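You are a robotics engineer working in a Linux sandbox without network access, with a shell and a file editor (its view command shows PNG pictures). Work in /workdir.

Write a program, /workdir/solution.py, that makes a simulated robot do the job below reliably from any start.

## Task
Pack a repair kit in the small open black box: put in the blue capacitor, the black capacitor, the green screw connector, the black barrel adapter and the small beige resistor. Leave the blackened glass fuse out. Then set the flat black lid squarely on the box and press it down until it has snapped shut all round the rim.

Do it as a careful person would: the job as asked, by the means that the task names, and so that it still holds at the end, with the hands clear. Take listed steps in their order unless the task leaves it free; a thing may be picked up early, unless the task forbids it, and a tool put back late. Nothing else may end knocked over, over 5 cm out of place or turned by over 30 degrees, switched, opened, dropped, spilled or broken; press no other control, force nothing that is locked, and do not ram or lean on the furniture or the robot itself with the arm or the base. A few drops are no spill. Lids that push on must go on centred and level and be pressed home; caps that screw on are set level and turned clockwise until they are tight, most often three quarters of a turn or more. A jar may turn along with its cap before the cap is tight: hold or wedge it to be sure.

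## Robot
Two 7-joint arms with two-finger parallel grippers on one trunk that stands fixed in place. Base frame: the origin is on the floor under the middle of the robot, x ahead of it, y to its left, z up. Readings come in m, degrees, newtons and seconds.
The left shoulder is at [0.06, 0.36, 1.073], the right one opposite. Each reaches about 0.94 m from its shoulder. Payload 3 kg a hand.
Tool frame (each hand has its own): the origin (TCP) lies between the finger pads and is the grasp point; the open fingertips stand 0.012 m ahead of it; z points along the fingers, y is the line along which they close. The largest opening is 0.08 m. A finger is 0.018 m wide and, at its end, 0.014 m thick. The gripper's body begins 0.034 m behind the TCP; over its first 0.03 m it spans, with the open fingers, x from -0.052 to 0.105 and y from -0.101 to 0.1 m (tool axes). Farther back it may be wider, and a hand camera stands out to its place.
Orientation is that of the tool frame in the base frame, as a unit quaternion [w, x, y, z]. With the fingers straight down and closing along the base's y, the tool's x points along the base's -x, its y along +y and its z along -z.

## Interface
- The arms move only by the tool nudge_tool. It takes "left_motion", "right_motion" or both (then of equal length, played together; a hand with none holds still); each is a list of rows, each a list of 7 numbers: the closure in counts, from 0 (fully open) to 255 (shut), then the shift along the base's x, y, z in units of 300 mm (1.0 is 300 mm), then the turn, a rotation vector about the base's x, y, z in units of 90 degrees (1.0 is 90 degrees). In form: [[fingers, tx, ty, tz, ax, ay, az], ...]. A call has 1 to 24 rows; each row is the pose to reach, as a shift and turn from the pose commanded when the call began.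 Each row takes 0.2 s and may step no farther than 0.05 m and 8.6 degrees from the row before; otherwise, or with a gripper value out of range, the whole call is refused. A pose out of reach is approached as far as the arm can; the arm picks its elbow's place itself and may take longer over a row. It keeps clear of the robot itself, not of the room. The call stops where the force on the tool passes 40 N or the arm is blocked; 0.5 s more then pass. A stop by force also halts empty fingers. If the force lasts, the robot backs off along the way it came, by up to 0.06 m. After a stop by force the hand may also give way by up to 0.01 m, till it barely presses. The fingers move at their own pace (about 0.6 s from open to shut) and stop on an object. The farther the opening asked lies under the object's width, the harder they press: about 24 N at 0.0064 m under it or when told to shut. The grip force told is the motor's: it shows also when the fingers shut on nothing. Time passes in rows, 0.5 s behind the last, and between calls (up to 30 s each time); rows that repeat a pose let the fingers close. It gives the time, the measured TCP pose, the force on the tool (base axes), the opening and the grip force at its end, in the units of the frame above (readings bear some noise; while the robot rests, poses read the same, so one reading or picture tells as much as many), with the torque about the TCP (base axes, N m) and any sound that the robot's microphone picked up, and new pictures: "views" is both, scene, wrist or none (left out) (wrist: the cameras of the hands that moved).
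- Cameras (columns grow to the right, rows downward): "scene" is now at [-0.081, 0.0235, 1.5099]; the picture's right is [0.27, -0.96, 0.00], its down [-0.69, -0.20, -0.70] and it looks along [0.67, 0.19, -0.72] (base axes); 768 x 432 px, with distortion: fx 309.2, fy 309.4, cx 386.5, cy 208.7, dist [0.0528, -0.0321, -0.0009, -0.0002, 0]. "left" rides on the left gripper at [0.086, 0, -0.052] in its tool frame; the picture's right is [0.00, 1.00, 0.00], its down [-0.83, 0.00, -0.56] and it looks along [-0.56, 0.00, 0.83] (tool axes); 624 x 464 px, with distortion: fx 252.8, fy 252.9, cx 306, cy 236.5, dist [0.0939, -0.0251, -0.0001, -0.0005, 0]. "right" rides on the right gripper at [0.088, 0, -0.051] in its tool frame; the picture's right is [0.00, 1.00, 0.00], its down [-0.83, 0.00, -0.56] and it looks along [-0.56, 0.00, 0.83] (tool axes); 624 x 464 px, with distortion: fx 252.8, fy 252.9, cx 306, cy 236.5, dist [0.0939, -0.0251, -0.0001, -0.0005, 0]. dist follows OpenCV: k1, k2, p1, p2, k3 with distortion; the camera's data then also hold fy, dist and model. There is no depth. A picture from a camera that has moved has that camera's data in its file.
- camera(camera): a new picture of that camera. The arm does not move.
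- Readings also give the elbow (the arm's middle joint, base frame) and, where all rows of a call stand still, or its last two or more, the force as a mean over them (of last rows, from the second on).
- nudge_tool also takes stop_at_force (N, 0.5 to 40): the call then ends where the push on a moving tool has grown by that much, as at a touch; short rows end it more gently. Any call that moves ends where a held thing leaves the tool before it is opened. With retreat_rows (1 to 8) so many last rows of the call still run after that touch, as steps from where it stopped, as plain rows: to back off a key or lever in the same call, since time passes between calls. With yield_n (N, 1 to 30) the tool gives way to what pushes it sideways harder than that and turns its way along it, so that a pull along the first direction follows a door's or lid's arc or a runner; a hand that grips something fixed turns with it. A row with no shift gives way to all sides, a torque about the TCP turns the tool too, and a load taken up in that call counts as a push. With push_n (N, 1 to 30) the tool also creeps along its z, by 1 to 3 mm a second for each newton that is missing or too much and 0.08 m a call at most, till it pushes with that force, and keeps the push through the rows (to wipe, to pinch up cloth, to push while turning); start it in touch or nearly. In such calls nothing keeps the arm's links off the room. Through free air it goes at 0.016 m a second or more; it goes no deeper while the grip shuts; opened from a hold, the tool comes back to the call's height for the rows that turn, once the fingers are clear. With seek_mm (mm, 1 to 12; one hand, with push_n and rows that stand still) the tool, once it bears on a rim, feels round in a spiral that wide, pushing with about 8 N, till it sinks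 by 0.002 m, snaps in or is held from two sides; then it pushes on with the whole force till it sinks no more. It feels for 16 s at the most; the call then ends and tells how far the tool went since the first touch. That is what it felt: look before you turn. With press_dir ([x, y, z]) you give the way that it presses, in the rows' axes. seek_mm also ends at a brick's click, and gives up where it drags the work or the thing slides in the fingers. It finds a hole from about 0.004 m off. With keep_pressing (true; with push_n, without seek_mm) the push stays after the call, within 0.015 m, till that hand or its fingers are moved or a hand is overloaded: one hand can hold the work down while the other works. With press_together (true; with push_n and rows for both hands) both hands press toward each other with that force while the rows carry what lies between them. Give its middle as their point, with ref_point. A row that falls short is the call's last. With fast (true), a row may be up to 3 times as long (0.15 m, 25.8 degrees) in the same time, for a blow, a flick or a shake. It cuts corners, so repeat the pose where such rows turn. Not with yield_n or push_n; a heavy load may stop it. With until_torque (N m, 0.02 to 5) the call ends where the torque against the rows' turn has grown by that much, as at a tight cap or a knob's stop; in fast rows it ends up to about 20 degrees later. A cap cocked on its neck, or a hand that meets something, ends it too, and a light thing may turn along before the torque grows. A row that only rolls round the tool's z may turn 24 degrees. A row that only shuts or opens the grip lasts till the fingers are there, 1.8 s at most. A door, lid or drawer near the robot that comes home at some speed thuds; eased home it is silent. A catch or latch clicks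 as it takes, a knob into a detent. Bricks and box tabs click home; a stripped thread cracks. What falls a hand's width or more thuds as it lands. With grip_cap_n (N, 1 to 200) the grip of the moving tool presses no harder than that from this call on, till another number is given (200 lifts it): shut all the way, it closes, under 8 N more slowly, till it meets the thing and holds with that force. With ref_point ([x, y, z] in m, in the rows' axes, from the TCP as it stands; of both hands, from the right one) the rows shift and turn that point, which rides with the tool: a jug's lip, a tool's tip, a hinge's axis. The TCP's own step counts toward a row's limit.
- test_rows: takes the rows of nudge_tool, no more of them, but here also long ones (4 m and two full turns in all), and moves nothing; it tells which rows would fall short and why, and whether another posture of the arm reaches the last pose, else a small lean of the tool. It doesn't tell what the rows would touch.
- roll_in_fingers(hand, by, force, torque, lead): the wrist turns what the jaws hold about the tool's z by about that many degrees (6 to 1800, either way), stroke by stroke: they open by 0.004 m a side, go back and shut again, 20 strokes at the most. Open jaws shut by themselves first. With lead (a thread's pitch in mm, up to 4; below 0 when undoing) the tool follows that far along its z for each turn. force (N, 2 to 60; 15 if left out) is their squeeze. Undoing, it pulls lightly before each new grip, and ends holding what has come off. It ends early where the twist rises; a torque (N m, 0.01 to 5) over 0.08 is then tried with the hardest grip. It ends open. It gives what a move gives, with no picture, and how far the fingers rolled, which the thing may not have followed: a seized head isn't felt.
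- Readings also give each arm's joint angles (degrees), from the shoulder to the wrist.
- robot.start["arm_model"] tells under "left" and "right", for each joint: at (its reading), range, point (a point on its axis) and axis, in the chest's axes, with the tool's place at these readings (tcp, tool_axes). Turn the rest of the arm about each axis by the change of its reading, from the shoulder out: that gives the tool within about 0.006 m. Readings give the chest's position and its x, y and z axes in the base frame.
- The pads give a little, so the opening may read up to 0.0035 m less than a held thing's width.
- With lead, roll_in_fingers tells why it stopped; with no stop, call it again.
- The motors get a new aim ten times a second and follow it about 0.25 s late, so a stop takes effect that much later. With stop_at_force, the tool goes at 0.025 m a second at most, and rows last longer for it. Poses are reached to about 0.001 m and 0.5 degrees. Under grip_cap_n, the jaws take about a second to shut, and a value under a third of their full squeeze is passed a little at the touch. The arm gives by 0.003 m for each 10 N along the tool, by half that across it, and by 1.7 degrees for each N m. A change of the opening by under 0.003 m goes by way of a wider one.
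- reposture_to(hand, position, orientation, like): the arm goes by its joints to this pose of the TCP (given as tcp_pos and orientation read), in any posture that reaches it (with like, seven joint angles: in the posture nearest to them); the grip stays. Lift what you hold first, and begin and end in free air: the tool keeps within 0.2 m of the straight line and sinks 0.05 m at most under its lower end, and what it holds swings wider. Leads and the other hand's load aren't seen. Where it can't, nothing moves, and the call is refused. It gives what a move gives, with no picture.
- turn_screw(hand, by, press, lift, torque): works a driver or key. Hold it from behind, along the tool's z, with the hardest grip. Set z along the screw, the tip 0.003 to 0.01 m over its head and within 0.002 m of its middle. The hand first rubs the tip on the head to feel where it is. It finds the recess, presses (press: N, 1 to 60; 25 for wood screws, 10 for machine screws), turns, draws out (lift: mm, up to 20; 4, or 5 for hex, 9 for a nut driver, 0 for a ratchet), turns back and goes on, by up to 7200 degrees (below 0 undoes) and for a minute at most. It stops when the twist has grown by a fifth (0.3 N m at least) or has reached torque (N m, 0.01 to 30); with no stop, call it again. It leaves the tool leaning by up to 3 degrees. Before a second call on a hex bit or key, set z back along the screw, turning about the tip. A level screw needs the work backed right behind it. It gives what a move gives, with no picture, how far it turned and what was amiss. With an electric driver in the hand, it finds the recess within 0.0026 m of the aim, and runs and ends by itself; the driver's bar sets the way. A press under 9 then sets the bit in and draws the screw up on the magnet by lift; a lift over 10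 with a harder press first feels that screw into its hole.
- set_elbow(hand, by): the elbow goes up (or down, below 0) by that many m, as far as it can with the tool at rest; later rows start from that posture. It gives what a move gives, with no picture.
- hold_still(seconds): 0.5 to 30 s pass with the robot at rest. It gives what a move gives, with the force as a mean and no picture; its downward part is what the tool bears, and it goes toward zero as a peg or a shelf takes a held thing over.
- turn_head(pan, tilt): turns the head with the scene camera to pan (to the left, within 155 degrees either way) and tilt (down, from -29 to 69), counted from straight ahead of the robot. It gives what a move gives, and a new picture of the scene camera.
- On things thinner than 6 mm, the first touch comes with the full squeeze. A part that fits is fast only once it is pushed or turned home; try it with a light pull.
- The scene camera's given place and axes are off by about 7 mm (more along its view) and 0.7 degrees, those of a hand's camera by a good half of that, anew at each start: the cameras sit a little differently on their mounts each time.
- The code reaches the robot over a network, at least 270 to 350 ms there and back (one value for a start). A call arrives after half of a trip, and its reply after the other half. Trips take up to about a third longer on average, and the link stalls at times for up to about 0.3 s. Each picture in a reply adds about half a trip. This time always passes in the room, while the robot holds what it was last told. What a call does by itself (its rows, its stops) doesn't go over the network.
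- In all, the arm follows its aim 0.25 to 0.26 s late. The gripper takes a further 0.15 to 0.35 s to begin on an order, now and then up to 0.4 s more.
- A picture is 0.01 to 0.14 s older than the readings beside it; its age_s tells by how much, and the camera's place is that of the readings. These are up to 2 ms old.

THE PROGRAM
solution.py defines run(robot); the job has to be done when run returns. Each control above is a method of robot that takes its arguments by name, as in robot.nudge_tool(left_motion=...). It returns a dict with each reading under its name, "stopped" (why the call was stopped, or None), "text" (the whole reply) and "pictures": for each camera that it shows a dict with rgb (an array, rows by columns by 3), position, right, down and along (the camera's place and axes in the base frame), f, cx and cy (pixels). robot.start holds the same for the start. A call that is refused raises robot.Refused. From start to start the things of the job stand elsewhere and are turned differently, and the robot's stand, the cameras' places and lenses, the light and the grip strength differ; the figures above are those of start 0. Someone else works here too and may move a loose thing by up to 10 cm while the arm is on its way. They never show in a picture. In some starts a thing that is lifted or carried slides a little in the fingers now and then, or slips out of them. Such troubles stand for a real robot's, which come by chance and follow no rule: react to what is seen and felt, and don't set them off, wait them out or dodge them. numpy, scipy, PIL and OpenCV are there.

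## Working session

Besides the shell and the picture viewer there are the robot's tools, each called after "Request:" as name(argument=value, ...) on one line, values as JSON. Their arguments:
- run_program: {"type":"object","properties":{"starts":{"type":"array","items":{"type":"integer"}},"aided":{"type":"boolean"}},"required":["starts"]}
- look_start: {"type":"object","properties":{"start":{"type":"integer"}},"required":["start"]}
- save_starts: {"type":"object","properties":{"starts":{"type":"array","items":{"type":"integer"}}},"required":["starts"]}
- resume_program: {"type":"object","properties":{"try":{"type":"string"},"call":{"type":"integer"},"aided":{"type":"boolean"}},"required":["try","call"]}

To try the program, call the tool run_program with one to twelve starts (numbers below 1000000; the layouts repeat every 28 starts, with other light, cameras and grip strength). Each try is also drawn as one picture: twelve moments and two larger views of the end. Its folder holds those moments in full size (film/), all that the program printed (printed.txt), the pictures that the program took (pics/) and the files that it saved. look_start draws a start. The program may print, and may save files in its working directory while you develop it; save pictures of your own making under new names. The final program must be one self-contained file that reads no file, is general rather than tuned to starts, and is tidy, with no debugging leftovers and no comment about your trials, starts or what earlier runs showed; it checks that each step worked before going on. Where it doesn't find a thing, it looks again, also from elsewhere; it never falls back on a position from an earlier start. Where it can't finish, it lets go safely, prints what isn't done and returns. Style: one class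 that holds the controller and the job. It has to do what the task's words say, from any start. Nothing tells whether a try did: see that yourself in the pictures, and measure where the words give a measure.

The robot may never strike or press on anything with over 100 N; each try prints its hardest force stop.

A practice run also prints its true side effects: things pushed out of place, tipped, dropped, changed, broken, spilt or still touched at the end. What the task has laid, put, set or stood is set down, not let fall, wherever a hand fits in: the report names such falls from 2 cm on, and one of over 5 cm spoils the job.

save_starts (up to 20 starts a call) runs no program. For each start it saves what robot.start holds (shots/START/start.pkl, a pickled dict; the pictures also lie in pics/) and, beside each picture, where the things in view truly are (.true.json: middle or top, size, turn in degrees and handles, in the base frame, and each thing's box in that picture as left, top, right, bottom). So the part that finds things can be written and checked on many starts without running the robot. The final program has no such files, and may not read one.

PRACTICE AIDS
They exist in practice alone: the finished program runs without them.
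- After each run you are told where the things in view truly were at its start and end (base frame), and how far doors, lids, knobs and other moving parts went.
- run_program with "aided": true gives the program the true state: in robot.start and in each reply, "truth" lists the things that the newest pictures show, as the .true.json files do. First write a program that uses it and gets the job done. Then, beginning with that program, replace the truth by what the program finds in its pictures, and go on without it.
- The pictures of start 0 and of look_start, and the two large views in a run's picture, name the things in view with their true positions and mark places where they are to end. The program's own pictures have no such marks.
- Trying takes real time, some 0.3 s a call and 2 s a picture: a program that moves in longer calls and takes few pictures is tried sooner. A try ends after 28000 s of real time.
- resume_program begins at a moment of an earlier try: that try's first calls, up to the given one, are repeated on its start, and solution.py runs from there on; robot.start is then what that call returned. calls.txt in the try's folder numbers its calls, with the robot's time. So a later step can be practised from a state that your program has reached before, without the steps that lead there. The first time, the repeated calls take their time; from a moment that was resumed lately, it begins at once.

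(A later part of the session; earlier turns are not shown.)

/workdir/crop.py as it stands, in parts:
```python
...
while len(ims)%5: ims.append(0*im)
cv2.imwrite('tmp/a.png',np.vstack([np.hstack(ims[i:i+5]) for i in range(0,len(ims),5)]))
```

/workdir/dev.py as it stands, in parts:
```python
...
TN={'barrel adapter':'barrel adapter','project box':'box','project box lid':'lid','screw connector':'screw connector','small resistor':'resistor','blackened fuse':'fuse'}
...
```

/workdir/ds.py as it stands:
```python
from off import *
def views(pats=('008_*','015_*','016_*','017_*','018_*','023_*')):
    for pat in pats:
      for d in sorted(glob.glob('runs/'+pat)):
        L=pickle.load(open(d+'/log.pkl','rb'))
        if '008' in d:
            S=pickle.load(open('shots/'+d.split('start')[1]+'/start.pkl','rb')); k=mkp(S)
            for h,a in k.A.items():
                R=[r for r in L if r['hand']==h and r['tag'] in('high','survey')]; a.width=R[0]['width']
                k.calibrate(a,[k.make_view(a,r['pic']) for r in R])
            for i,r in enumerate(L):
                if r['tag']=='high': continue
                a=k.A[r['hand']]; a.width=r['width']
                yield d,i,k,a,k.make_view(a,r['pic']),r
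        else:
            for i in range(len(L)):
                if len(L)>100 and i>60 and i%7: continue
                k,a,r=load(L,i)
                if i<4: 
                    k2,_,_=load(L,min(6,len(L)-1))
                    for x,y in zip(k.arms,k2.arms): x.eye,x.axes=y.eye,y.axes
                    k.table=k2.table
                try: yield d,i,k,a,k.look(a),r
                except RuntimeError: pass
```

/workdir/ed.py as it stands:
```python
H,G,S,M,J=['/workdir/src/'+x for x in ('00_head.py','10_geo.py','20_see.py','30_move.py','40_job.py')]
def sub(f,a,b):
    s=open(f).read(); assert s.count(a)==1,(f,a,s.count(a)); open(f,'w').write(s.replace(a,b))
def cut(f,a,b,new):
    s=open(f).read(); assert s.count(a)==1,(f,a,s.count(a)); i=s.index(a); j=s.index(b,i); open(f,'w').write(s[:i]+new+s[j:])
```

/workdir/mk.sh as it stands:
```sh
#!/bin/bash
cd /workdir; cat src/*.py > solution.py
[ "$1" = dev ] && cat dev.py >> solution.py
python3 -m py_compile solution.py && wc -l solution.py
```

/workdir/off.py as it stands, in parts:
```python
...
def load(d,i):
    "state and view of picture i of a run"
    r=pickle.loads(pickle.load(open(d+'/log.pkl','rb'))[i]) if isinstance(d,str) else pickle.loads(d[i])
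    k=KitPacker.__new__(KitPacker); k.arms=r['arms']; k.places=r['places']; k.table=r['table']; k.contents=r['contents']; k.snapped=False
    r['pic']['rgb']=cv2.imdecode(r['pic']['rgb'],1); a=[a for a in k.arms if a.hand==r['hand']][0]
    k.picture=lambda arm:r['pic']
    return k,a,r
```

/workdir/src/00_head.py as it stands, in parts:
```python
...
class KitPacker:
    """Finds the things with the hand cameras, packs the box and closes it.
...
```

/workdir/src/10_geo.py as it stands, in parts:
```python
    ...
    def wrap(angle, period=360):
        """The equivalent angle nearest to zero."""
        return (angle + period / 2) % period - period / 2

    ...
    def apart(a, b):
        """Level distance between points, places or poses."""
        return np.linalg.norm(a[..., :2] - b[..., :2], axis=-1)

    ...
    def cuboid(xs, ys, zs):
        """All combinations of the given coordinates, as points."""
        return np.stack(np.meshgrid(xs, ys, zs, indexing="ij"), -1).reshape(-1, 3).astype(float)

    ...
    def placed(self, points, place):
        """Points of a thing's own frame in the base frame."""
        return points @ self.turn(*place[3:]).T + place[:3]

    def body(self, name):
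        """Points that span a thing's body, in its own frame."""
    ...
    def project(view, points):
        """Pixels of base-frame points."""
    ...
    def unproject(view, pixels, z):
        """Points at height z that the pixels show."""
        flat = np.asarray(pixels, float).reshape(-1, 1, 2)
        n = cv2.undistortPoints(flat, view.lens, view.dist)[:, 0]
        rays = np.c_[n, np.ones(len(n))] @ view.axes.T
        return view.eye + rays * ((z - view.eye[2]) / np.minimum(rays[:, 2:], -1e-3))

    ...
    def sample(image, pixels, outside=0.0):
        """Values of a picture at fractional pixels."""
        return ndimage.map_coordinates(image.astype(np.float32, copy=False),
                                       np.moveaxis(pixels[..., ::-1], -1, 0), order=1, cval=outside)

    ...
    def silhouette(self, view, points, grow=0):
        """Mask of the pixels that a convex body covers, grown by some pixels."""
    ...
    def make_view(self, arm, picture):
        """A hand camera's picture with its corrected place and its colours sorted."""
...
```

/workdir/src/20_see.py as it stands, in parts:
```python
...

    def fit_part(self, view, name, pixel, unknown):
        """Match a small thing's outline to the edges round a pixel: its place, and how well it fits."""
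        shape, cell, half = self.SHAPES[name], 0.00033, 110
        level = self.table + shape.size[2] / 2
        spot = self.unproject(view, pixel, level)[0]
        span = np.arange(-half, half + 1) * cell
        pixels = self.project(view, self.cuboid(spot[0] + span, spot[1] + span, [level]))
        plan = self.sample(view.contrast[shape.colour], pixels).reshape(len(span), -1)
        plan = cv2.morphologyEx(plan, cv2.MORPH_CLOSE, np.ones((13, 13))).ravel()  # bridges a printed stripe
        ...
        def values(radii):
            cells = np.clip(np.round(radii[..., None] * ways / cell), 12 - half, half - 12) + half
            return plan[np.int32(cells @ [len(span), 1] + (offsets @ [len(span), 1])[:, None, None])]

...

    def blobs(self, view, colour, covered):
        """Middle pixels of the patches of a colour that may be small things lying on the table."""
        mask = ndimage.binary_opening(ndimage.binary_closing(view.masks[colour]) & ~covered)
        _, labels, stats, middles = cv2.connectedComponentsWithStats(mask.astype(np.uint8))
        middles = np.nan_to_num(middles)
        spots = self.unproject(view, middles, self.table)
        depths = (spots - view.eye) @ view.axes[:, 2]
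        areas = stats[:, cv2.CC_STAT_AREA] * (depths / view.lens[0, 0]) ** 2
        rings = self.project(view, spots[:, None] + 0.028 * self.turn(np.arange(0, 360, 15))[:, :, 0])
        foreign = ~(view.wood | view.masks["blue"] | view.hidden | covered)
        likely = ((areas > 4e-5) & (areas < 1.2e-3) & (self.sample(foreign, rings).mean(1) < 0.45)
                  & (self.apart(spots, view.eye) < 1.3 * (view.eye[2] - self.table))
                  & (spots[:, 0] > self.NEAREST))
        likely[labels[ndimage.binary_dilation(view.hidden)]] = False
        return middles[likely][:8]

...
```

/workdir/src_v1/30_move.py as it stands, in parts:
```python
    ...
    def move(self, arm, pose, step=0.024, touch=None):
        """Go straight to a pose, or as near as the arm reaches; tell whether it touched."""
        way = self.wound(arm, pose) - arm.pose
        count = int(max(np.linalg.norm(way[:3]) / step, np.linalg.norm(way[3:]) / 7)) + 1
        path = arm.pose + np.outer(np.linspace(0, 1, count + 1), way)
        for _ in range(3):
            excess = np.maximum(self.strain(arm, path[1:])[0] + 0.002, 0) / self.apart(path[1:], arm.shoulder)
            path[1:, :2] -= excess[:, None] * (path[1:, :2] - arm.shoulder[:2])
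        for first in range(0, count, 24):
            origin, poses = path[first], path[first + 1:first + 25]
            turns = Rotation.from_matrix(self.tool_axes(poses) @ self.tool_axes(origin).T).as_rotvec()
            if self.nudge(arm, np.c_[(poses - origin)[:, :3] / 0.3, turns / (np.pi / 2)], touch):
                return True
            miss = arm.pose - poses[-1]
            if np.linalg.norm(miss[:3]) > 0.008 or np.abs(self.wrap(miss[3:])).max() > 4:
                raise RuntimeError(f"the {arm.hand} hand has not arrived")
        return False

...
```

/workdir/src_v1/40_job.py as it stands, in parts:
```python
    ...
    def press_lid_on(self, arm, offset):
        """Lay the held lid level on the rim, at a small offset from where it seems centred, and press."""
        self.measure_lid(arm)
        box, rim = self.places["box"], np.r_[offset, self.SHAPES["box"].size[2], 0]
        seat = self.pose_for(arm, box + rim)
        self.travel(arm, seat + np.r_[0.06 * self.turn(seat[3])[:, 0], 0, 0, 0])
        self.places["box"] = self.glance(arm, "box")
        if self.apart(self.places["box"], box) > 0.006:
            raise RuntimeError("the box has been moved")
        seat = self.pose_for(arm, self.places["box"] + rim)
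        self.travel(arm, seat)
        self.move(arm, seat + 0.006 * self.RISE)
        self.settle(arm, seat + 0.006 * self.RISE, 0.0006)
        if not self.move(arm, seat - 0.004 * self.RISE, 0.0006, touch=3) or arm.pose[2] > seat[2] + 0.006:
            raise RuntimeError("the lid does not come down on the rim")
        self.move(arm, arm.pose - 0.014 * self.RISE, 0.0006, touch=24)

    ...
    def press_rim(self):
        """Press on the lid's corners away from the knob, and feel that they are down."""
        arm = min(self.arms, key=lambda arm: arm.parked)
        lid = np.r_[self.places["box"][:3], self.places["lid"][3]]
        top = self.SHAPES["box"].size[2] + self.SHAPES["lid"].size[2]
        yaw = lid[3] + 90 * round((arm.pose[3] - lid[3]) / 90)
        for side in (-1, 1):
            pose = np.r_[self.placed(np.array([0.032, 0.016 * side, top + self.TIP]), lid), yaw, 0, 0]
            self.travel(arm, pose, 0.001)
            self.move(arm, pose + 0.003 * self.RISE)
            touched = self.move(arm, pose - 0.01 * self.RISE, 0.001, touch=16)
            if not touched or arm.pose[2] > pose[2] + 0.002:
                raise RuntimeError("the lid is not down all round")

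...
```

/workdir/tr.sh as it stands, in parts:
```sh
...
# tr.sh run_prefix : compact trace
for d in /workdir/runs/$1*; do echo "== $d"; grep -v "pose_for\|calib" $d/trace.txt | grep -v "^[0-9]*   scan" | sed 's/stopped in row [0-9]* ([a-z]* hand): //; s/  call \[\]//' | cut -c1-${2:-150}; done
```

```bash
cd /workdir && python3 - <<'E'
from ed import *
sub(M,'''            if np.linalg.norm(miss[:3]) > 0.008 or np.abs(self.wrap(miss[3:])).max() > 4:
''','''            if not touch and (np.linalg.norm(miss[:3]) > 0.008 or np.abs(self.wrap(miss[3:])).max() > 4):
''')
sub(J,'self.move(arm, arm.pose - 0.014 * self.RISE, 0.0006, touch=24)','self.move(arm, arm.pose - 0.028 * self.RISE, 0.0012, touch=24)')
sub(J,'touched = self.move(arm, pose - 0.01 * self.RISE, 0.001, touch=16)','touched = self.move(arm, pose - 0.02 * self.RISE, 0.001, touch=16)')
E
./mk.sh dev
```

```text
1183 solution.py
```

Request:
run_program(starts=[7,2,3,5,6,8,9,10], aided=true)

```text
start 7: the program ran to its end; ended at 295 s after 136 calls; force stops 0; side effects: none; picture: runs/025_start7/film.png
truly, at the start (base frame, m): capacitor middle [0.7, 0.187, 0.748], turned 0.0 degrees; project box middle [0.804, 0.011, 0.756], turned -115.0 degrees; capacitor middle [0.79, 0.188, 0.748], turned 0.0 degrees; screw connector middle [0.706, -0.03, 0.745], turned -178.0 degrees; barrel adapter middle [0.66, -0.038, 0.746], turned 0.0 degrees; small resistor middle [0.921, 0.259, 0.744], turned 166.0 degrees; project box lid middle [0.75, -0.12, 0.744], turned 0.0 degrees; blackened fuse middle [0.88, -0.03, 0.743], turned 0.0 degrees
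truly, at the end (base frame, m): capacitor middle [0.655, 0.092, 0.752], turned -25.0 degrees; project box middle [0.672, 0.088, 0.756], turned -116.0 degrees; capacitor middle [0.69, 0.075, 0.752], turned -25.0 degrees; screw connector middle [0.67, 0.084, 0.749], turned -25.0 degrees; barrel adapter middle [0.681, 0.104, 0.751], turned -27.0 degrees; small resistor middle [0.661, 0.064, 0.751], turned 65.0 degrees; microfibre cloth middle [0.761, 0.521, 0.743]; project box lid middle [0.672, 0.088, 0.778], turned 64.0 degrees
The kit is packed and the lid is shut.
clock 295 cpu 21 pics 28

start 2: the program ran to its end; ended at 287 s after 134 calls; force stops 0; side effects: none; picture: runs/025_start2/film.png
truly, at the start (base frame, m): capacitor middle [0.7, 0.137, 0.748], turned 0.0 degrees; project box middle [0.756, -0.032, 0.756], turned 172.0 degrees; capacitor middle [0.79, 0.138, 0.748], turned 0.0 degrees; screw connector middle [0.72, 0.195, 0.745], turned 133.0 degrees; barrel adapter middle [0.66, -0.088, 0.746], turned 0.0 degrees; small resistor middle [0.628, 0.082, 0.744], turned 98.0 degrees; project box lid middle [0.75, -0.17, 0.744], turned 0.0 degrees; microfibre cloth middle [0.761, 0.471, 0.743]; blackened fuse middle [0.88, -0.08, 0.743], turned 0.0 degrees
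truly, at the end (base frame, m): capacitor middle [0.722, -0.015, 0.752], turned 83.0 degrees; project box middle [0.719, 0.003, 0.756], turned 173.0 degrees; capacitor middle [0.726, 0.023, 0.752], turned 83.0 degrees; screw connector middle [0.718, 0.003, 0.749], turned 83.0 degrees; barrel adapter middle [0.695, 0.01, 0.751], turned -98.0 degrees; small resistor middle [0.747, 0.0, 0.748], turned -7.0 degrees; microfibre cloth middle [0.761, 0.471, 0.743]
The kit is packed and the lid is shut.
clock 287 cpu 22 pics 28

start 3: the program ran to its end; ended at 292 s after 132 calls; force stops 0; side effects: none; picture: runs/025_start3/film.png
truly, at the start (base frame, m): capacitor middle [0.7, 0.087, 0.748], turned 0.0 degrees; project box middle [0.617, 0.059, 0.756], turned -21.0 degrees; capacitor middle [0.79, 0.088, 0.748], turned 0.0 degrees; screw connector middle [0.689, 0.213, 0.745], turned 52.0 degrees; barrel adapter middle [0.66, -0.138, 0.746], turned 0.0 degrees; small resistor middle [0.815, 0.169, 0.744], turned -100.0 degrees; project box lid middle [0.75, -0.22, 0.744], turned 0.0 degrees; microfibre cloth middle [0.761, 0.421, 0.743]; blackened fuse middle [0.88, -0.13, 0.743], turned 0.0 degrees
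truly, at the end (base frame, m): capacitor middle [0.614, 0.041, 0.752], turned 68.0 degrees; project box middle [0.62, 0.064, 0.756], turned -22.0 degrees; capacitor middle [0.631, 0.085, 0.752], turned 68.0 degrees; screw connector middle [0.624, 0.063, 0.749], turned 69.0 degrees; barrel adapter middle [0.594, 0.073, 0.751], turned -111.0 degrees; small resistor middle [0.634, 0.061, 0.752], turned 68.0 degrees; microfibre cloth middle [0.761, 0.421, 0.743]; project box lid middle [0.62, 0.064, 0.778], turned -22.0 degrees
The kit is packed and the lid is shut.
clock 291 cpu 22 pics 27

start 5: the program ran to its end; ended at 326 s after 144 calls; force stops 0; side effects: none; picture: runs/025_start5/film.png
truly, at the start (base frame, m): capacitor middle [0.7, 0.187, 0.748], turned 0.0 degrees; project box middle [0.676, 0.267, 0.756], turned 170.0 degrees; capacitor middle [0.79, 0.188, 0.748], turned 0.0 degrees; screw connector middle [0.531, 0.088, 0.745], turned 79.0 degrees; barrel adapter middle [0.66, -0.038, 0.746], turned 0.0 degrees; small resistor middle [0.866, 0.203, 0.744], turned 119.0 degrees; project box lid middle [0.75, -0.12, 0.744], turned 0.0 degrees
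truly, at the end (base frame, m): capacitor middle [0.589, 0.161, 0.752], turned -100.0 degrees; project box middle [0.588, 0.182, 0.756], turned 171.0 degrees; capacitor middle [0.596, 0.2, 0.752], turned -100.0 degrees; screw connector middle [0.596, 0.181, 0.749], turned 80.0 degrees; barrel adapter middle [0.573, 0.185, 0.751], turned 80.0 degrees; small resistor middle [0.614, 0.179, 0.752], turned 170.0 degrees; project box lid middle [0.588, 0.182, 0.778], turned -10.0 degrees; microfibre cloth middle [0.761, 0.521, 0.743]
The kit is packed and the lid is shut.
clock 325 cpu 22 pics 28

start 6: the program ran to its end; ended at 1209 s after 608 calls; force stops 0; side effects: none; picture: runs/025_start6/film.png
truly, at the start (base frame, m): capacitor middle [0.75, 0.137, 0.748], turned 0.0 degrees; project box middle [0.614, -0.092, 0.756], turned -41.0 degrees; capacitor middle [0.84, 0.138, 0.748], turned 0.0 degrees; screw connector middle [0.823, -0.041, 0.745], turned 2.0 degrees; barrel adapter middle [0.71, -0.088, 0.746], turned 0.0 degrees; small resistor middle [0.583, 0.295, 0.744], turned -39.0 degrees; project box lid middle [0.8, -0.17, 0.744], turned 0.0 degrees
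truly, at the end (base frame, m): capacitor middle [0.608, -0.164, 0.752], turned 47.0 degrees; project box middle [0.619, -0.147, 0.756], turned -43.0 degrees; capacitor middle [0.782, -0.119, 0.748], turned -76.0 degrees; screw connector middle [0.622, -0.149, 0.749], turned -132.0 degrees; barrel adapter middle [0.598, -0.131, 0.751], turned -133.0 degrees; small resistor middle [0.641, -0.166, 0.748], turned 137.0 degrees; microfibre cloth middle [0.811, 0.471, 0.743]; project box lid middle [0.8, -0.17, 0.744], turned 0.0 degrees
Setback: the spot to feel the table at is not bare.
Setback: the black capacitor has slipped out.
Setback: the black capacitor is not to be found.
Setback: the black capacitor is not to be found.
Setback: the black capacitor is not to be found.
Setback: the black capacitor is not to be found.
Setback: the black capacitor is not to be found.
Giving up: the time allowed has run out.
Not done: the black capacitor is not in the box.
Not done: the lid is not shut.
clock 1209 cpu 170 pics 255

start 8: the program ran to its end; ended at 298 s after 138 calls; force stops 0; side effects: none; picture: runs/025_start8/film.png
truly, at the start (base frame, m): capacitor middle [0.7, 0.137, 0.748], turned 0.0 degrees; project box middle [0.583, -0.014, 0.756], turned 111.0 degrees; capacitor middle [0.79, 0.138, 0.748], turned 0.0 degrees; screw connector middle [0.631, 0.119, 0.745], turned 49.0 degrees; barrel adapter middle [0.66, -0.088, 0.746], turned 0.0 degrees; small resistor middle [0.741, 0.286, 0.744], turned 13.0 degrees; project box lid middle [0.75, -0.17, 0.744], turned 0.0 degrees; blackened fuse middle [0.88, -0.08, 0.743], turned 0.0 degrees; microfibre cloth middle [0.761, 0.471, 0.743]
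truly, at the end (base frame, m): capacitor middle [0.571, -0.023, 0.752], turned 20.0 degrees; project box middle [0.585, -0.014, 0.756], turned 110.0 degrees; capacitor middle [0.601, -0.011, 0.752], turned 21.0 degrees; screw connector middle [0.587, -0.02, 0.749], turned 21.0 degrees; barrel adapter middle [0.58, 0.0, 0.754], turned 27.0 degrees; small resistor middle [0.596, -0.04, 0.748], turned 111.0 degrees; microfibre cloth middle [0.761, 0.47, 0.743]; project box lid middle [0.585, -0.014, 0.778], turned 111.0 degrees
The kit is packed and the lid is shut.
clock 298 cpu 22 pics 30

start 9: the program ran to its end; ended at 276 s after 131 calls; force stops 0; side effects: none; picture: runs/025_start9/film.png
truly, at the start (base frame, m): capacitor middle [0.7, 0.187, 0.748], turned 0.0 degrees; project box middle [0.749, 0.087, 0.756], turned -143.0 degrees; capacitor middle [0.79, 0.188, 0.748], turned 0.0 degrees; screw connector middle [0.709, 0.3, 0.745], turned 90.0 degrees; barrel adapter middle [0.66, -0.038, 0.746], turned 0.0 degrees; small resistor middle [0.588, 0.08, 0.744], turned -39.0 degrees; project box lid middle [0.75, -0.12, 0.744], turned 0.0 degrees; microfibre cloth middle [0.761, 0.521, 0.743]
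truly, at the end (base frame, m): capacitor middle [0.668, 0.083, 0.752], turned 125.0 degrees; project box middle [0.678, 0.068, 0.756], turned -144.0 degrees; capacitor middle [0.688, 0.052, 0.752], turned 126.0 degrees; screw connector middle [0.676, 0.066, 0.749], turned 126.0 degrees; barrel adapter middle [0.69, 0.077, 0.754], turned -52.0 degrees; small resistor middle [0.657, 0.053, 0.748], turned 37.0 degrees; microfibre cloth middle [0.761, 0.521, 0.743]; project box lid middle [0.678, 0.068, 0.778], turned 36.0 degrees
The kit is packed and the lid is shut.
clock 276 cpu 23 pics 28

start 10: the program ran to its end; ended at 352 s after 164 calls; force stops 0; side effects: none; picture: runs/025_start10/film.png
truly, at the start (base frame, m): capacitor middle [0.75, 0.137, 0.748], turned 0.0 degrees; project box middle [0.858, 0.035, 0.756], turned 107.0 degrees; capacitor middle [0.84, 0.138, 0.748], turned 0.0 degrees; screw connector middle [0.81, 0.245, 0.745], turned -39.0 degrees; barrel adapter middle [0.71, -0.088, 0.746], turned 0.0 degrees; small resistor middle [0.69, 0.213, 0.744], turned -116.0 degrees; project box lid middle [0.8, -0.17, 0.744], turned 0.0 degrees; microfibre cloth middle [0.811, 0.471, 0.743]
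truly, at the end (base frame, m): capacitor middle [0.683, 0.024, 0.752], turned 17.0 degrees; project box middle [0.703, 0.029, 0.756], turned 108.0 degrees; capacitor middle [0.719, 0.031, 0.752], turned -162.0 degrees; screw connector middle [0.7, 0.025, 0.749], turned 18.0 degrees; barrel adapter middle [0.696, 0.046, 0.754], turned 10.0 degrees; small resistor middle [0.71, 0.005, 0.748], turned -71.0 degrees; microfibre cloth middle [0.811, 0.471, 0.743]
The kit is packed and the lid is shut.
clock 352 cpu 21 pics 32
```

```bash
cd /workdir && grep -v pose_for runs/025_start6/trace.txt | sed 's/stopped in row [0-9]* ([a-z]* hand): //; s/  call \[\]//; s/ \[[-0-9, ]*\]$//' | cut -c1-170 | head -42; python3 - <<'E'
from off import *
L=pickle.load(open('runs/025_start6/log.pkl','rb')); ims=[]
for i in range(len(L)):
    r=pickle.loads(L[i])
    if r['clock']<100: continue
    k,a,r=load(L,i); v=k.make_view(a,r['pic']); p=np.array([0.782,-0.119,0.748])
    px=k.project(v,p)
    if k.apart(v.eye,p)<0.25 and k.sample(v.hidden,px[None],1)[0]==0:
        x,y=np.int32(px); im=np.pad(r['pic']['rgb'][...,::-1],((60,60),(60,60),(0,0)))[y:y+120,x:x+120]
        im=cv2.resize((255*(im/255.)**0.7).astype(np.uint8),None,fx=2,fy=2); cv2.putText(im,str(i),(1,14),0,0.5,(0,255,255)); ims.append(im)
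    if len(ims)==10: break
cv2.imwrite('tmp/a.png',np.vstack([np.hstack(ims[:5]),np.hstack(ims[5:])]))
E
```

```text
10 calib right True [-2.4278, 1.2891, -11.735]
14 RECOVER
14 release right None [0.6916, -0.1793, 0.8189, 165.8633, 0.1993, -0.2557]
21 calib right True [-2.1608, 1.1033, -11.7748]
30  the forc 3 [0.7734, -0.077, 0.7524, 171.739, 0.0248, 0.343] [-0.9, -1.5, 0.5] 0.0204
33  the force 2.5 [0.7724, -0.0771, 0.7525, 171.739, 0.0248, 0.343] [0.7, -0.2, 0.3] 0.0204
33 table 0.737 0.7402
33   scan 5 lid:e0.4,0.4,-0.1 box:e0.4,-0.1,0.4 screw:e2.3,2.0,13.0 black:e2.4,2.4,0.0 fuse:e1.4,3.4,3.0 barre:e0.7,6.0,0.0
33   scan 5 lid:e-0.6,0.7,-0.1 box:e-0.2,1.1,0.5 screw:e-0.1,-0.0,-2.0 black:e0.7,1.0,0.0 fuse:e-0.4,-3.3,0.0
50 calib left True [2.8774, -0.3912, 1.8403]
50   scan 7 lid:e3.4,0.5,0.1 blue :e2.8,1.3,0.0 screw:e4.0,-0.4,-2.0 resis:e1.1,2.0,0.0 black:e3.5,0.2,0.0 fuse:e4.1,-4.9,-3.0
50   scan 7 lid:e3.4,-0.5,-0.1 blue :e2.7,0.7,3.0 screw:e3.2,-0.9,-2.0 black:e2.9,0.4,0.0 barre:e2.8,5.2,0.0 fuse:e3.8,-4.9,0.0
60   scan 8 box:e-0.8,-0.8,0.2 lid:e0.3,-0.5,-0.2
60 grasp box right [0.6832, -0.1359, 0.7722, 137.2315, 0.0, 0.0] skew 0 open 0.018 w 0.0025
64   scan 9 lid:e-0.4,-1.7,-0.3 box:e-1.4,-0.4,0.1 barre:e0.0,5.7,0.0
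68 took box 0.0022 [0.7021, 0.2311, -0.8]
74  the force 3 [0.6415, -0.123, 0.7713, 136.9293, -0.2553, -0.0225] [-0.8, -0.7, -0.7] 0.0022
74 release right box [0.6415, -0.123, 0.7713, 136.9293, -0.2553, -0.0225]
79   scan 10 box:e-0.4,-0.8,-0.2 lid:e0.8,-0.5,-0.0 barre:e0.7,6.0,0.0
87   scan 11 blue :e1.4,0.7,0.0 screw:e2.8,-1.7,13.0 black:e2.7,-0.2,0.0
87 grasp blue capacitor left [0.7514, 0.1377, 0.756, 180.0, 0.0, 0.0] skew 0 open 0.036 w 0.025
91   scan 12 blue :e1.0,-0.3,0.0 black:e1.7,-0.9,0.0
97 took blue capacitor 0.024 [0.1928, 1.5119, 1.05]
97 slot [-3.0, 18.0, 20.7988, 90.0]
104   scan 13 box:e0.8,-1.3,-0.1
113 release left blue capacitor [0.6091, -0.162, 0.7603, -133.3322, -0.196, 0.1651]
119   scan 14 black:e1.8,-0.5,0.0
119 grasp black capacitor left [0.8406, 0.1375, 0.7576, 180.0, 12.0, 0.0] skew 0 open 0.036 w 0.025
123   scan 15 black:e1.4,-0.9,0.0
129 took black capacitor 0.0242 [-0.1915, 0.515, 0.141]
129 slot [-3.0, -18.0, 21.4363, 270.0]
136  the held  None [0.7147, -0.0274, 0.8052, -41.7375, 4.7061, -0.2001] [-0.8, -0.7, -1.3] 0.0
136 RECOVER
136 release left None [0.7147, -0.0274, 0.8052, -41.7375, 4.7061, -0.2001]
147   scan 16 box:e-0.6,-0.8,-0.2 lid:e0.8,-0.5,-0.0 barre:e0.4,5.9,0.0 black:e1.5,-1.4,4.0
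151   scan 17 lid:e-0.8,-0.4,-0.2 barre:e-1.3,5.4,0.0 fuse:e0.4,3.1,3.0
154   scan 18 box:e0.4,1.7,-0.1 lid:e0.3,0.8,-0.2 screw:e0.9,1.5,-2.0 fuse:e1.0,3.7,0.0 barre:e0.3,6.2,0.0 black:e0.3,2.3,1.0
158   scan 19 lid:e-0.8,-0.3,-0.1 barre:e-1.1,5.4,0.0 fuse:e0.4,2.9,3.0
161   scan 20 box:e0.3,1.5,-0.1 lid:e0.1,0.5,-0.2 screw:e0.8,1.7,-2.0 fuse:e1.3,3.2,0.0 barre:e0.1,6.2,0.0 black:e-0.0,2.1,1.0
164   scan 21 lid:e-0.0,0.6,-0.1 box:e0.4,0.0,0.5 screw:e2.0,2.4,13.0 fuse:e1.6,3.7,0.0 barre:e0.2,6.3,0.0 black:e0.2,2.4,1.0
167   scan 22 lid:e-0.8,-0.5,-0.2 barre:e-1.3,5.4,0.0 fuse:e0.4,2.8,3.0
171   scan 23 box:e-0.2,1.5,-0.1 lid:e-0.2,0.6,-0.1 screw:e0.6,1.9,-2.0 fuse:e0.3,2.8,6.0 barre:e-0.2,6.3,0.0 black:e-0.5,2.3,1.0
```

View /workdir/tmp/a.png

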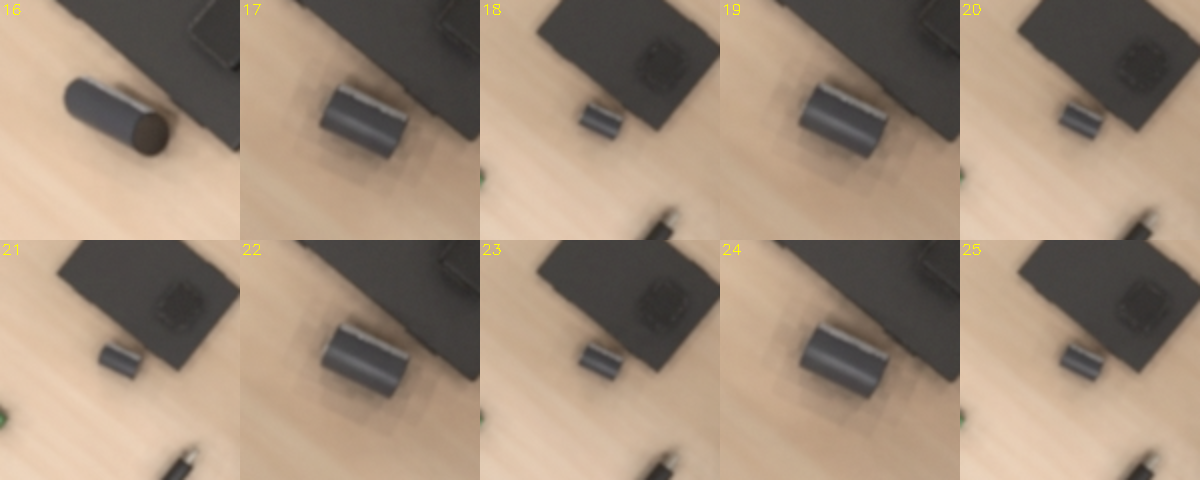

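```bash
cd /workdir && python3 - <<'E'
from off import *
L=pickle.load(open('runs/025_start6/log.pkl','rb')); ims=[]
for i in (17,18):
    k,a,r=load(L,i); v=k.make_view(a,r['pic']); p=np.array([0.782,-0.119,0.748]); px=k.project(v,p)
    cov=k.silhouette(v,k.placed(k.body('lid'),k.places['lid']),2)
    B=k.blobs(v,'black',cov); print(px,B)
    for q in B:
        if np.linalg.norm(q-px)<30: print([(k.fit_part(v,n,q,v.hidden|cov)) for n in k.SHADES])
    x,y=np.int32(px); c=lambda im:cv2.resize(im[y-40:y+40,x-40:x+40].astype(np.float32),None,fx=4,fy=4,interpolation=0)
    ims.append(np.hstack([c(-v.contrast['black']*200),c(v.shade*200),c(v.masks['black']*200+cov*50),c(v.wood*200)]))
    g=k.placed(k.cuboid([0],np.arange(-0.012,0.0121,0.001),[0.008]),np.r_[p[:2],0.74,14])
    print(np.round(k.sample(-v.contrast['black'],k.project(v,g)),2)); print(np.round(k.sample(v.shade,k.project(v,g)),2))
    rgb=r['pic']['rgb'].astype(float); print(np.round(k.sample(rgb[...,0]-rgb[...,2],k.project(v,g))))
cv2.imwrite('tmp/a.png',np.vstack(ims))
E
```

```text
[301.37690803 238.9297056 ] [[ 79.27091633 136.16733068]
 [303.99410029 234.91740413]
 [299.09375    245.95089286]
 [352.98712052 353.70285189]]
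[(array([ 0.78167481, -0.12074014,  0.7402    , 12.        ]), np.float32(0.4238877)), (array([ 0.78102143, -0.11874396,  0.7402    , 15.        ]), np.float32(0.28597158)), (array([ 0.78499727, -0.12596526,  0.7402    , 18.        ]), np.float32(0.27969173))]
[(array([ 0.78093199, -0.11721624,  0.7402    , 15.        ]), np.float32(0.4514265)), (array([ 0.78092084, -0.1184556 ,  0.7402    , 15.        ]), np.float32(0.2855339)), (array([ 0.78089416, -0.11496265,  0.7402    , 15.        ]), np.float32(0.30227563))]
[0.58 0.49 0.44 0.54 0.78 0.79 0.51 0.36 0.36 0.37 0.38 0.41 0.52 0.61
 0.57 0.46 0.38 0.35 0.39 0.52 0.66 0.68 0.7  0.72 0.76]
[0.53 0.45 0.4  0.56 0.88 0.92 0.6  0.44 0.45 0.46 0.47 0.51 0.64 0.75
 0.7  0.56 0.45 0.41 0.43 0.54 0.65 0.66 0.66 0.68 0.72]
[28. 26. 23. 18. 12.  8.  5.  1.  0. -0. -1. -0. -1. -1. -0.  2.  3.  5.
 10. 20. 30. 36. 39. 41. 45.]
[306.72374728 235.53467192] [[192.54545455 184.20454545]
 [305.63350785 235.70680628]
 [332.6682243  294.45327103]]
[(array([ 0.78225603, -0.11666328,  0.7402    , 15.        ]), np.float32(0.5455045)), (array([ 0.78225526, -0.11731991,  0.7402    , 15.        ]), np.float32(0.40548342)), (array([ 0.78291342, -0.12127187,  0.7402    , 15.        ]), np.float32(0.38618314))]
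[0.47 0.46 0.45 0.45 0.51 0.55 0.54 0.44 0.34 0.28 0.27 0.3  0.34 0.39
 0.43 0.42 0.39 0.35 0.35 0.41 0.51 0.61 0.69 0.74 0.78]
[0.43 0.42 0.42 0.44 0.54 0.62 0.62 0.52 0.4  0.34 0.33 0.36 0.42 0.48
 0.53 0.52 0.47 0.41 0.38 0.44 0.52 0.61 0.67 0.72 0.75]
[32. 31. 28. 23. 17. 12.  7.  4.  2.  1. -0. -1. -1. -2. -2.  0.  2.  4.
  9. 16. 24. 33. 40. 46. 50.][ WARN:0@0.776] global loadsave.cpp:1063 imwrite_ Unsupported depth image for selected encoder is fallbacked to CV_8U.
```

View /workdir/tmp/a.png

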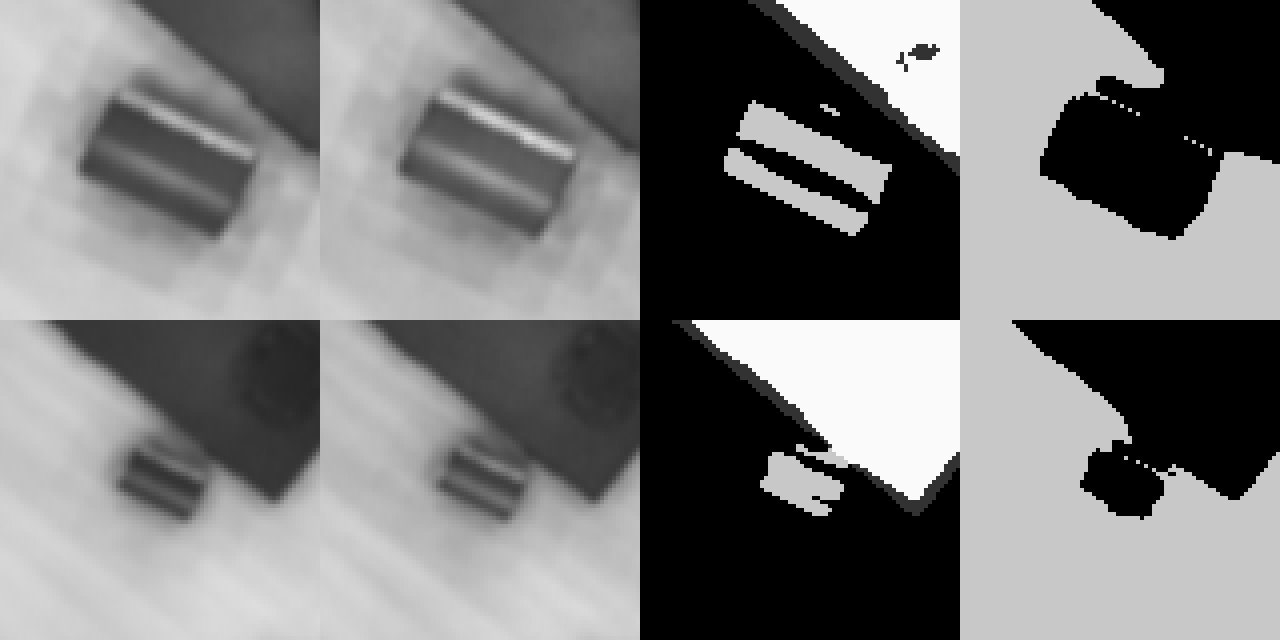

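```bash
cd /workdir && cat > d3.py <<'E'
from ds import *
out=[]
for d,i,k,a,v,r in views(('008_*','015_*','016_*','017_*','023_*','024_*','025_*')):
    T=r['truth'] or []
    if not T: continue
    cov=np.zeros_like(v.hidden)
    for t in T:
        if t['name'] in('project box','project box lid'):
            n=TN[t['name']]; p=np.r_[t['centre'][:2],0.74,t['yaw']]
            cov|=k.silhouette(v,k.placed(k.body(n),p),2)
    col=cv2.GaussianBlur(r['pic']['rgb'].astype(np.float32),(0,0),0.7); light=v.grey/-v.contrast['black'].clip(max=-1e-4)
    R,Gn,B=np.moveaxis(col,2,0)/light; wr,wb=np.median(R[v.wood]),np.median(B[v.wood])
    C=[v.contrast['black']]+[-(R/wr-m*B/wb)/(1-m) for m in (0,0.35,0.5,0.62)]
    for px in k.blobs(v,'black',cov):
        p=k.unproject(v,px,0.746)[0]
        t=min(T,key=lambda t:np.linalg.norm(t['centre'][:2]-p[:2]))
        lab=t['name'] if np.linalg.norm(t['centre'][:2]-p[:2])<0.02 else 'none'
        if lab=='capacitor' and k.sample(v.masks['blue'],k.project(v,np.array([t['centre']])))[0]>0: continue
        sc=[];er=[]
        for c in C:
            v.contrast['black']=c
            fits=[k.fit_part(v,n,px,v.hidden|cov) for n in k.SHADES]; sc.append([f[1] for f in fits])
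            p=fits[{'barrel adapter':1,'blackened fuse':2}.get(lab,0)][0]
            er.append(np.r_[(p[:2]-t['centre'][:2])*1000,(p[3]-t['yaw']-(90 if t['tilt']>60 else 0)+90)%180-90])
        out.append(dict(d=d,i=i,lab=lab,sc=np.array(sc),er=np.array(er),off=k.apart(v.eye,p),h=v.eye[2]-0.74,wb=wb/wr))
pickle.dump(out,open('tmp/blk2.pkl','wb'))
E
time python3 d3.py; cat > d3b.py <<'E'
import pickle,numpy as np
O=pickle.load(open('tmp/blk2.pkl','rb')); print(np.percentile([o['wb'] for o in O],[0,5,50,95,100]))
for j,lab in enumerate(('capacitor','barrel adapter','blackened fuse','none','small resistor')):
  for close in (1,0):
    L=[o for o in O if o['lab']==lab and (o['off']<0.03 and o['h']<0.2)==close]
    if not L: continue
    S=np.array([o['sc'] for o in L]); Er=np.abs([o['er'] for o in L]); print(lab,'close' if close else 'far',len(L))
    for v in range(S.shape[1]):
        if j<3: print('  ',v,np.round(np.percentile(S[:,v,j],[0,5,25,50]),2),'margin',np.round(np.percentile(S[:,v,j]-np.delete(S[:,v],j,1).max(1),[0,5,50]),2),'err',np.round(np.percentile(Er[:,v],90,axis=0),1))
        else: print('  ',v,np.round(S[:,v].max(0),2),(S[:,v]>0.5).sum(0))
E
python3 d3b.py
```

```text
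[0.5352053  0.58069277 0.62967283 0.67808276 0.70520651]
capacitor close 128
   0 [0.39 0.4  0.45 0.51] margin [-0.07  0.03  0.15] err [1.9 2.1 2.3]
   1 [0.39 0.4  0.47 0.51] margin [-0.06  0.04  0.16] err [1.9 2.1 3.3]
   2 [0.4  0.47 0.5  0.51] margin [-0.05  0.05  0.17] err [1.9 2.2 4.9]
   3 [0.39 0.44 0.51 0.52] margin [-0.05  0.06  0.19] err [1.8 2.2 8. ]
   4 [0.38 0.41 0.5  0.53] margin [-0.04  0.04  0.21] err [1.9 1.9 2. ]
capacitor far 303
   0 [0.33 0.47 0.56 0.64] margin [-0.1   0.06  0.2 ] err [2.8 4.6 7. ]
   1 [0.32 0.45 0.56 0.64] margin [-0.11  0.07  0.2 ] err [2.8 4.5 7. ]
   2 [0.33 0.42 0.57 0.62] margin [-0.11  0.08  0.19] err [2.7 4.5 8. ]
   3 [0.33 0.4  0.57 0.61] margin [-0.11  0.08  0.19] err [2.7 4.7 5. ]
   4 [0.3  0.38 0.56 0.6 ] margin [-0.11  0.08  0.2 ] err [2.8 4.2 8. ]
barrel adapter close 28
   0 [0.64 0.65 0.67 0.67] margin [0.11 0.11 0.13] err [1.3 6.5 0. ]
   1 [0.63 0.64 0.65 0.66] margin [0.1  0.11 0.13] err [1.3 6.5 0. ]
   2 [0.6  0.62 0.63 0.63] margin [0.09 0.1  0.12] err [1.3 6.5 0. ]
   3 [0.58 0.59 0.6  0.61] margin [0.08 0.1  0.12] err [1.3 6.5 0. ]
   4 [0.54 0.55 0.56 0.57] margin [0.06 0.09 0.12] err [1.3 6.3 0. ]
barrel adapter far 261
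   0 [0.38 0.57 0.62 0.67] margin [-0.09  0.06  0.18] err [1.8 7.  0. ]
   1 [0.38 0.56 0.61 0.66] margin [-0.09  0.05  0.18] err [1.8 7.  0. ]
   2 [0.39 0.55 0.6  0.65] margin [-0.08  0.05  0.17] err [1.8 7.  0. ]
   3 [0.39 0.54 0.59 0.63] margin [-0.07  0.05  0.17] err [1.8 7.  3. ]
   4 [0.39 0.52 0.57 0.62] margin [-0.08  0.05  0.16] err [1.8 7.  3. ]
blackened fuse far 246
   0 [0.41 0.59 0.67 0.72] margin [0.04 0.16 0.24] err [2.6 6.4 3. ]
   1 [0.41 0.58 0.67 0.72] margin [0.04 0.16 0.24] err [2.6 6.4 3. ]
   2 [0.41 0.57 0.66 0.71] margin [0.05 0.15 0.23] err [2.6 6.3 3. ]
   3 [0.41 0.55 0.65 0.71] margin [0.05 0.15 0.22] err [2.6 6.3 3. ]
   4 [0.41 0.54 0.63 0.7 ] margin [0.04 0.14 0.22] err [2.6 6.3 6. ]
none close 6
   0 [0.39 0.26 0.47] [0 0 0]
   1 [0.39 0.26 0.47] [0 0 0]
   2 [0.38 0.26 0.48] [0 0 0]
   3 [0.38 0.26 0.48] [0 0 0]
   4 [0.38 0.26 0.49] [0 0 0]
none far 73
   0 [0.46 0.5  0.52] [0 1 3]
   1 [0.46 0.5  0.52] [0 0 1]
   2 [0.46 0.5  0.5 ] [0 1 1]
   3 [0.45 0.5  0.49] [0 0 0]
   4 [0.45 0.49 0.49] [0 0 0]
small resistor far 56
   0 [0.56 0.35 0.78] [ 4  0 51]
   1 [0.58 0.38 0.75] [ 4  0 49]
   2 [0.59 0.42 0.72] [ 8  0 45]
   3 [0.57 0.43 0.71] [11  0 45]
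   4 [0.64 0.46 0.7 ] [13  0 44]
real	7m35.545s
user	7m34.373s
sys	0m1.756s
```

```bash
cd /workdir && cat > d4.py <<'E'
from ds import *
out=[]; seen={}
for d,i,k,a,v,r in views(('008_*','015_start4','016_*','017_*','023_*','024_*','025_*')):
    T=r['truth'] or []
    if not T: continue
    key=(d,*np.round(v.eye,2))
    if key in seen: continue
    seen[key]=1
    cov=np.zeros_like(v.hidden)
    for t in T:
        if t['name'] in('project box','project box lid'):
            n=TN[t['name']]; p=np.r_[t['centre'][:2],0.74,t['yaw']]
            cov|=k.silhouette(v,k.placed(k.body(n),p),2)
    col=cv2.GaussianBlur(r['pic']['rgb'].astype(np.float32),(0,0),0.7); light=v.grey/-v.contrast['black'].clip(max=-1e-4)
    R,Gn,B=np.moveaxis(col,2,0)/light; wr,wb=np.median(R[v.wood]),np.median(B[v.wood])
    for colour in v.masks:
      for px in k.blobs(v,colour,cov):
        p=k.unproject(v,px,0.746)[0]
        t=min(T,key=lambda t:np.linalg.norm(t['centre'][:2]-p[:2]))
        lab=t['name'] if np.linalg.norm(t['centre'][:2]-p[:2])<0.02 else 'none'
        if colour=='black' and lab=='capacitor' and k.sample(v.masks['blue'],k.project(v,np.array([t['centre']])))[0]>0: continue
        x0,y0=np.maximum(np.int32(px)-90,0); sl=np.s_[y0:y0+180,x0:x0+180]; lens=v.lens.copy(); lens[:2,2]-=[x0,y0]
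        w=Record(eye=v.eye,axes=v.axes,dist=v.dist,lens=lens,shade=v.shade[sl].astype(np.float16),c=v.contrast[colour][sl].astype(np.float16),R=(R/wr)[sl].astype(np.float16),B=(B/wb)[sl].astype(np.float16),unk=(v.hidden|cov)[sl].copy())
        out.append(dict(d=d,i=i,lab=lab,colour=colour,v=w,px=px-[x0,y0],t=t,off=k.apart(v.eye,p),h=v.eye[2]-0.74))
pickle.dump(out,open('tmp/blk3.pkl','wb')); print(len(out))
E
time python3 d4.py; cat > d5.py <<'E'
from off import *
import inspect,textwrap
O=pickle.load(open('tmp/blk3.pkl','rb')); k=KitPacker.__new__(KitPacker); k.table=0.74
src=open('src/20_see.py').read(); src=textwrap.dedent(src[src.index('    def fit_part'):src.index('    def blobs')])
def variant(m,*subs):
    s=src
    for a,b in subs: assert a in s,a; s=s.replace(a,b)
    g=dict(globals()); exec(s,g); return m,g['fit_part']
exec(open(sys.argv[1]).read())
N={'black':list(k.SHADES),'blue':['blue capacitor'],'green':['screw connector'],'beige':['resistor']}
for name,(m,f) in V.items():
    res={}
    for n,o in enumerate(O):
        close=o['off']<0.03 and o['h']<0.2
        if not close and n%3 and o['lab']!='none': continue
        v=o['v']; c=v.c.astype(np.float32)
        if o['colour']=='black' and m is not None: c=-(v.R.astype(np.float32)-m*v.B.astype(np.float32))/(1-m)
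        v.contrast={o['colour']:c}; t=o['t']
        fits=[f(k,v,x,o['px'],v.unk) for x in N[o['colour']]]; sc=np.array([x[1] for x in fits])
        true=o['colour']+' capacitor' if o['lab']=='capacitor' else TN.get(o['lab'])
        if true in N[o['colour']]:
            j=N[o['colour']].index(true); p=fits[j][0]
            res.setdefault((true,close),[]).append([sc[j],sc[j]-np.delete(sc,j).max(initial=0),*np.abs(np.r_[(p[:2]-t['centre'][:2])*1000,(p[3]-t['yaw']-(90 if t['tilt']>60 else 0)+90)%180-90])])
        elif o['lab']=='none': res.setdefault(('none '+o['colour'],0),[]).append([sc.max(),0,0,0,0])
    print('==',name)
    for key in sorted(res):
        x=np.array(res[key])
        if 'none' in key[0]: print('  ',key[0],len(x),np.round(np.percentile(x[:,0],[50,90,100]),2))
        else: print('  ',key[0][:10],'close' if key[1] else 'far  ',len(x),np.round(np.percentile(x[:,0],[0,5,50]),2),'m',np.round(np.percentile(x[:,1],[0,5]),2) if key[0] in k.SHADES else '',np.round(np.percentile(x[:,2:],90,axis=0),1))
E
cat > tmp/v1.py <<'E'
two=('steps = (values(radii - blur) - values(radii + blur)) / full','steps = (values(radii - blur) - values(radii + blur) + values(radii - 0.002) - values(radii + 0.002)) / full / 2')
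V={'base':variant(None),'two m.35':variant(0.35,two)}
E
cat > tmp/v2.py <<'E'
wide=('blur = 1.3 * np.linalg.norm(spot - view.eye) / view.lens[0, 0]','blur = 0.001 + 0.6 * np.linalg.norm(spot - view.eye) / view.lens[0, 0]')
V={'wide m.35':variant(0.35,wide),'wide m.5':variant(0.5,wide)}
E
(python3 d5.py tmp/v1.py > tmp/o1.txt &) ; python3 d5.py tmp/v2.py > tmp/o2.txt; sleep 25; cat tmp/o1.txt tmp/o2.txt
```

```text
1244
== base
   barrel ada far   52 [0.53 0.58 0.68] m [0.04 0.06] [1.7 7.5 0. ]
   barrel ada close 17 [0.64 0.65 0.68] m [0.11 0.12] [1.6 7.  0. ]
   black capa far   63 [0.45 0.5  0.68] m [-0.01  0.03] [2.8 4.5 3. ]
   black capa close 56 [0.41 0.43 0.56] m [-0.07 -0.03] [ 3.4  3.2 45.5]
   blue capac far   49 [0.54 0.55 0.66] m  [2.7 3.1 3. ]
   blue capac close 23 [0.57 0.61 0.65] m  [1.4 2.3 0. ]
   fuse far   49 [0.59 0.62 0.73] m [0.12 0.17] [3.1 6.8 0. ]
   none beige 77 [0.33 0.4  0.51]
   none black 63 [0.4  0.48 0.52]
   resistor far   41 [0.62 0.66 0.74] m  [3.  4.1 6. ]
   resistor close 21 [0.67 0.67 0.74] m  [1.2 1.5 3. ]
   screw conn far   53 [0.54 0.57 0.79] m  [ 2.7  3.9 13. ]
   screw conn close 18 [0.65 0.75 0.8 ] m  [1.7 1.6 4. ]
== two m.35
   barrel ada far   52 [0.65 0.66 0.69] m [0.04 0.06] [1.7 7.5 3. ]
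   barrel ada close 17 [0.71 0.72 0.73] m [0.1  0.13] [1.6 6.6 0. ]
   black capa far   63 [0.43 0.55 0.7 ] m [-0.03  0.08] [2.6 4.5 3. ]
   black capa close 56 [0.44 0.46 0.65] m [-0.07 -0.03] [ 3.6  3.3 47. ]
   blue capac far   49 [0.63 0.64 0.69] m  [2.7 3.1 3. ]
   blue capac close 23 [0.64 0.67 0.74] m  [1.4 2.3 2.4]
   fuse far   49 [0.57 0.63 0.74] m [0.14 0.16] [3.1 6.4 3. ]
   none beige 77 [0.33 0.4  0.5 ]
   none black 63 [0.41 0.49 0.56]
   resistor far   41 [0.67 0.73 0.79] m  [3.  4.1 6. ]
   resistor close 21 [0.78 0.78 0.85] m  [1.3 1.5 3. ]
   screw conn far   53 [0.62 0.67 0.82] m  [ 2.7  3.9 12.8]
   screw conn close 18 [0.83 0.89 0.92] m  [1.7 1.6 4. ]
== wide m.35
   barrel ada far   52 [0.64 0.65 0.7 ] m [0.03 0.06] [1.7 7.5 3. ]
   barrel ada close 17 [0.72 0.73 0.75] m [0.12 0.12] [1.6 6.9 0. ]
   black capa far   63 [0.43 0.56 0.7 ] m [-0.03  0.07] [2.6 4.5 3. ]
   black capa close 56 [0.45 0.47 0.67] m [-0.07 -0.06] [ 3.5  3.2 47. ]
   blue capac far   49 [0.62 0.63 0.69] m  [2.6 3.1 3. ]
   blue capac close 23 [0.66 0.7  0.76] m  [1.4 2.3 0. ]
   fuse far   49 [0.56 0.63 0.74] m [0.14 0.16] [3.1 6.4 3. ]
   none beige 77 [0.32 0.4  0.5 ]
   none black 63 [0.41 0.49 0.55]
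   resistor far   41 [0.66 0.72 0.79] m  [3.  4.1 6. ]
   resistor close 21 [0.79 0.8  0.87] m  [1.3 1.5 3. ]
   screw conn far   53 [0.64 0.67 0.82] m  [ 2.7  3.9 11. ]
   screw conn close 18 [0.86 0.91 0.95] m  [1.7 1.6 3.3]
== wide m.5
   barrel ada far   52 [0.63 0.64 0.68] m [0.03 0.06] [1.7 7.5 3. ]
   barrel ada close 17 [0.71 0.71 0.73] m [0.1  0.12] [1.6 6.9 0. ]
   black capa far   63 [0.4  0.51 0.68] m [-0.04  0.09] [2.6 4.5 3. ]
   black capa close 56 [0.45 0.48 0.67] m [-0.06 -0.03] [ 3.5  3.3 47. ]
   blue capac far   49 [0.62 0.63 0.69] m  [2.6 3.1 3. ]
   blue capac close 23 [0.66 0.7  0.76] m  [1.4 2.3 0. ]
   fuse far   49 [0.57 0.62 0.73] m [0.13 0.16] [3.1 6.4 3. ]
   none beige 77 [0.32 0.4  0.5 ]
   none black 63 [0.41 0.49 0.55]
   resistor far   41 [0.66 0.72 0.79] m  [3.  4.1 6. ]
   resistor close 21 [0.79 0.8  0.87] m  [1.3 1.5 3. ]
   screw conn far   53 [0.64 0.67 0.82] m  [ 2.7  3.9 11. ]
   screw conn close 18 [0.86 0.91 0.95] m  [1.7 1.6 3.3]
real	1m44.252s
user	1m36.691s
sys	0m9.121s
```

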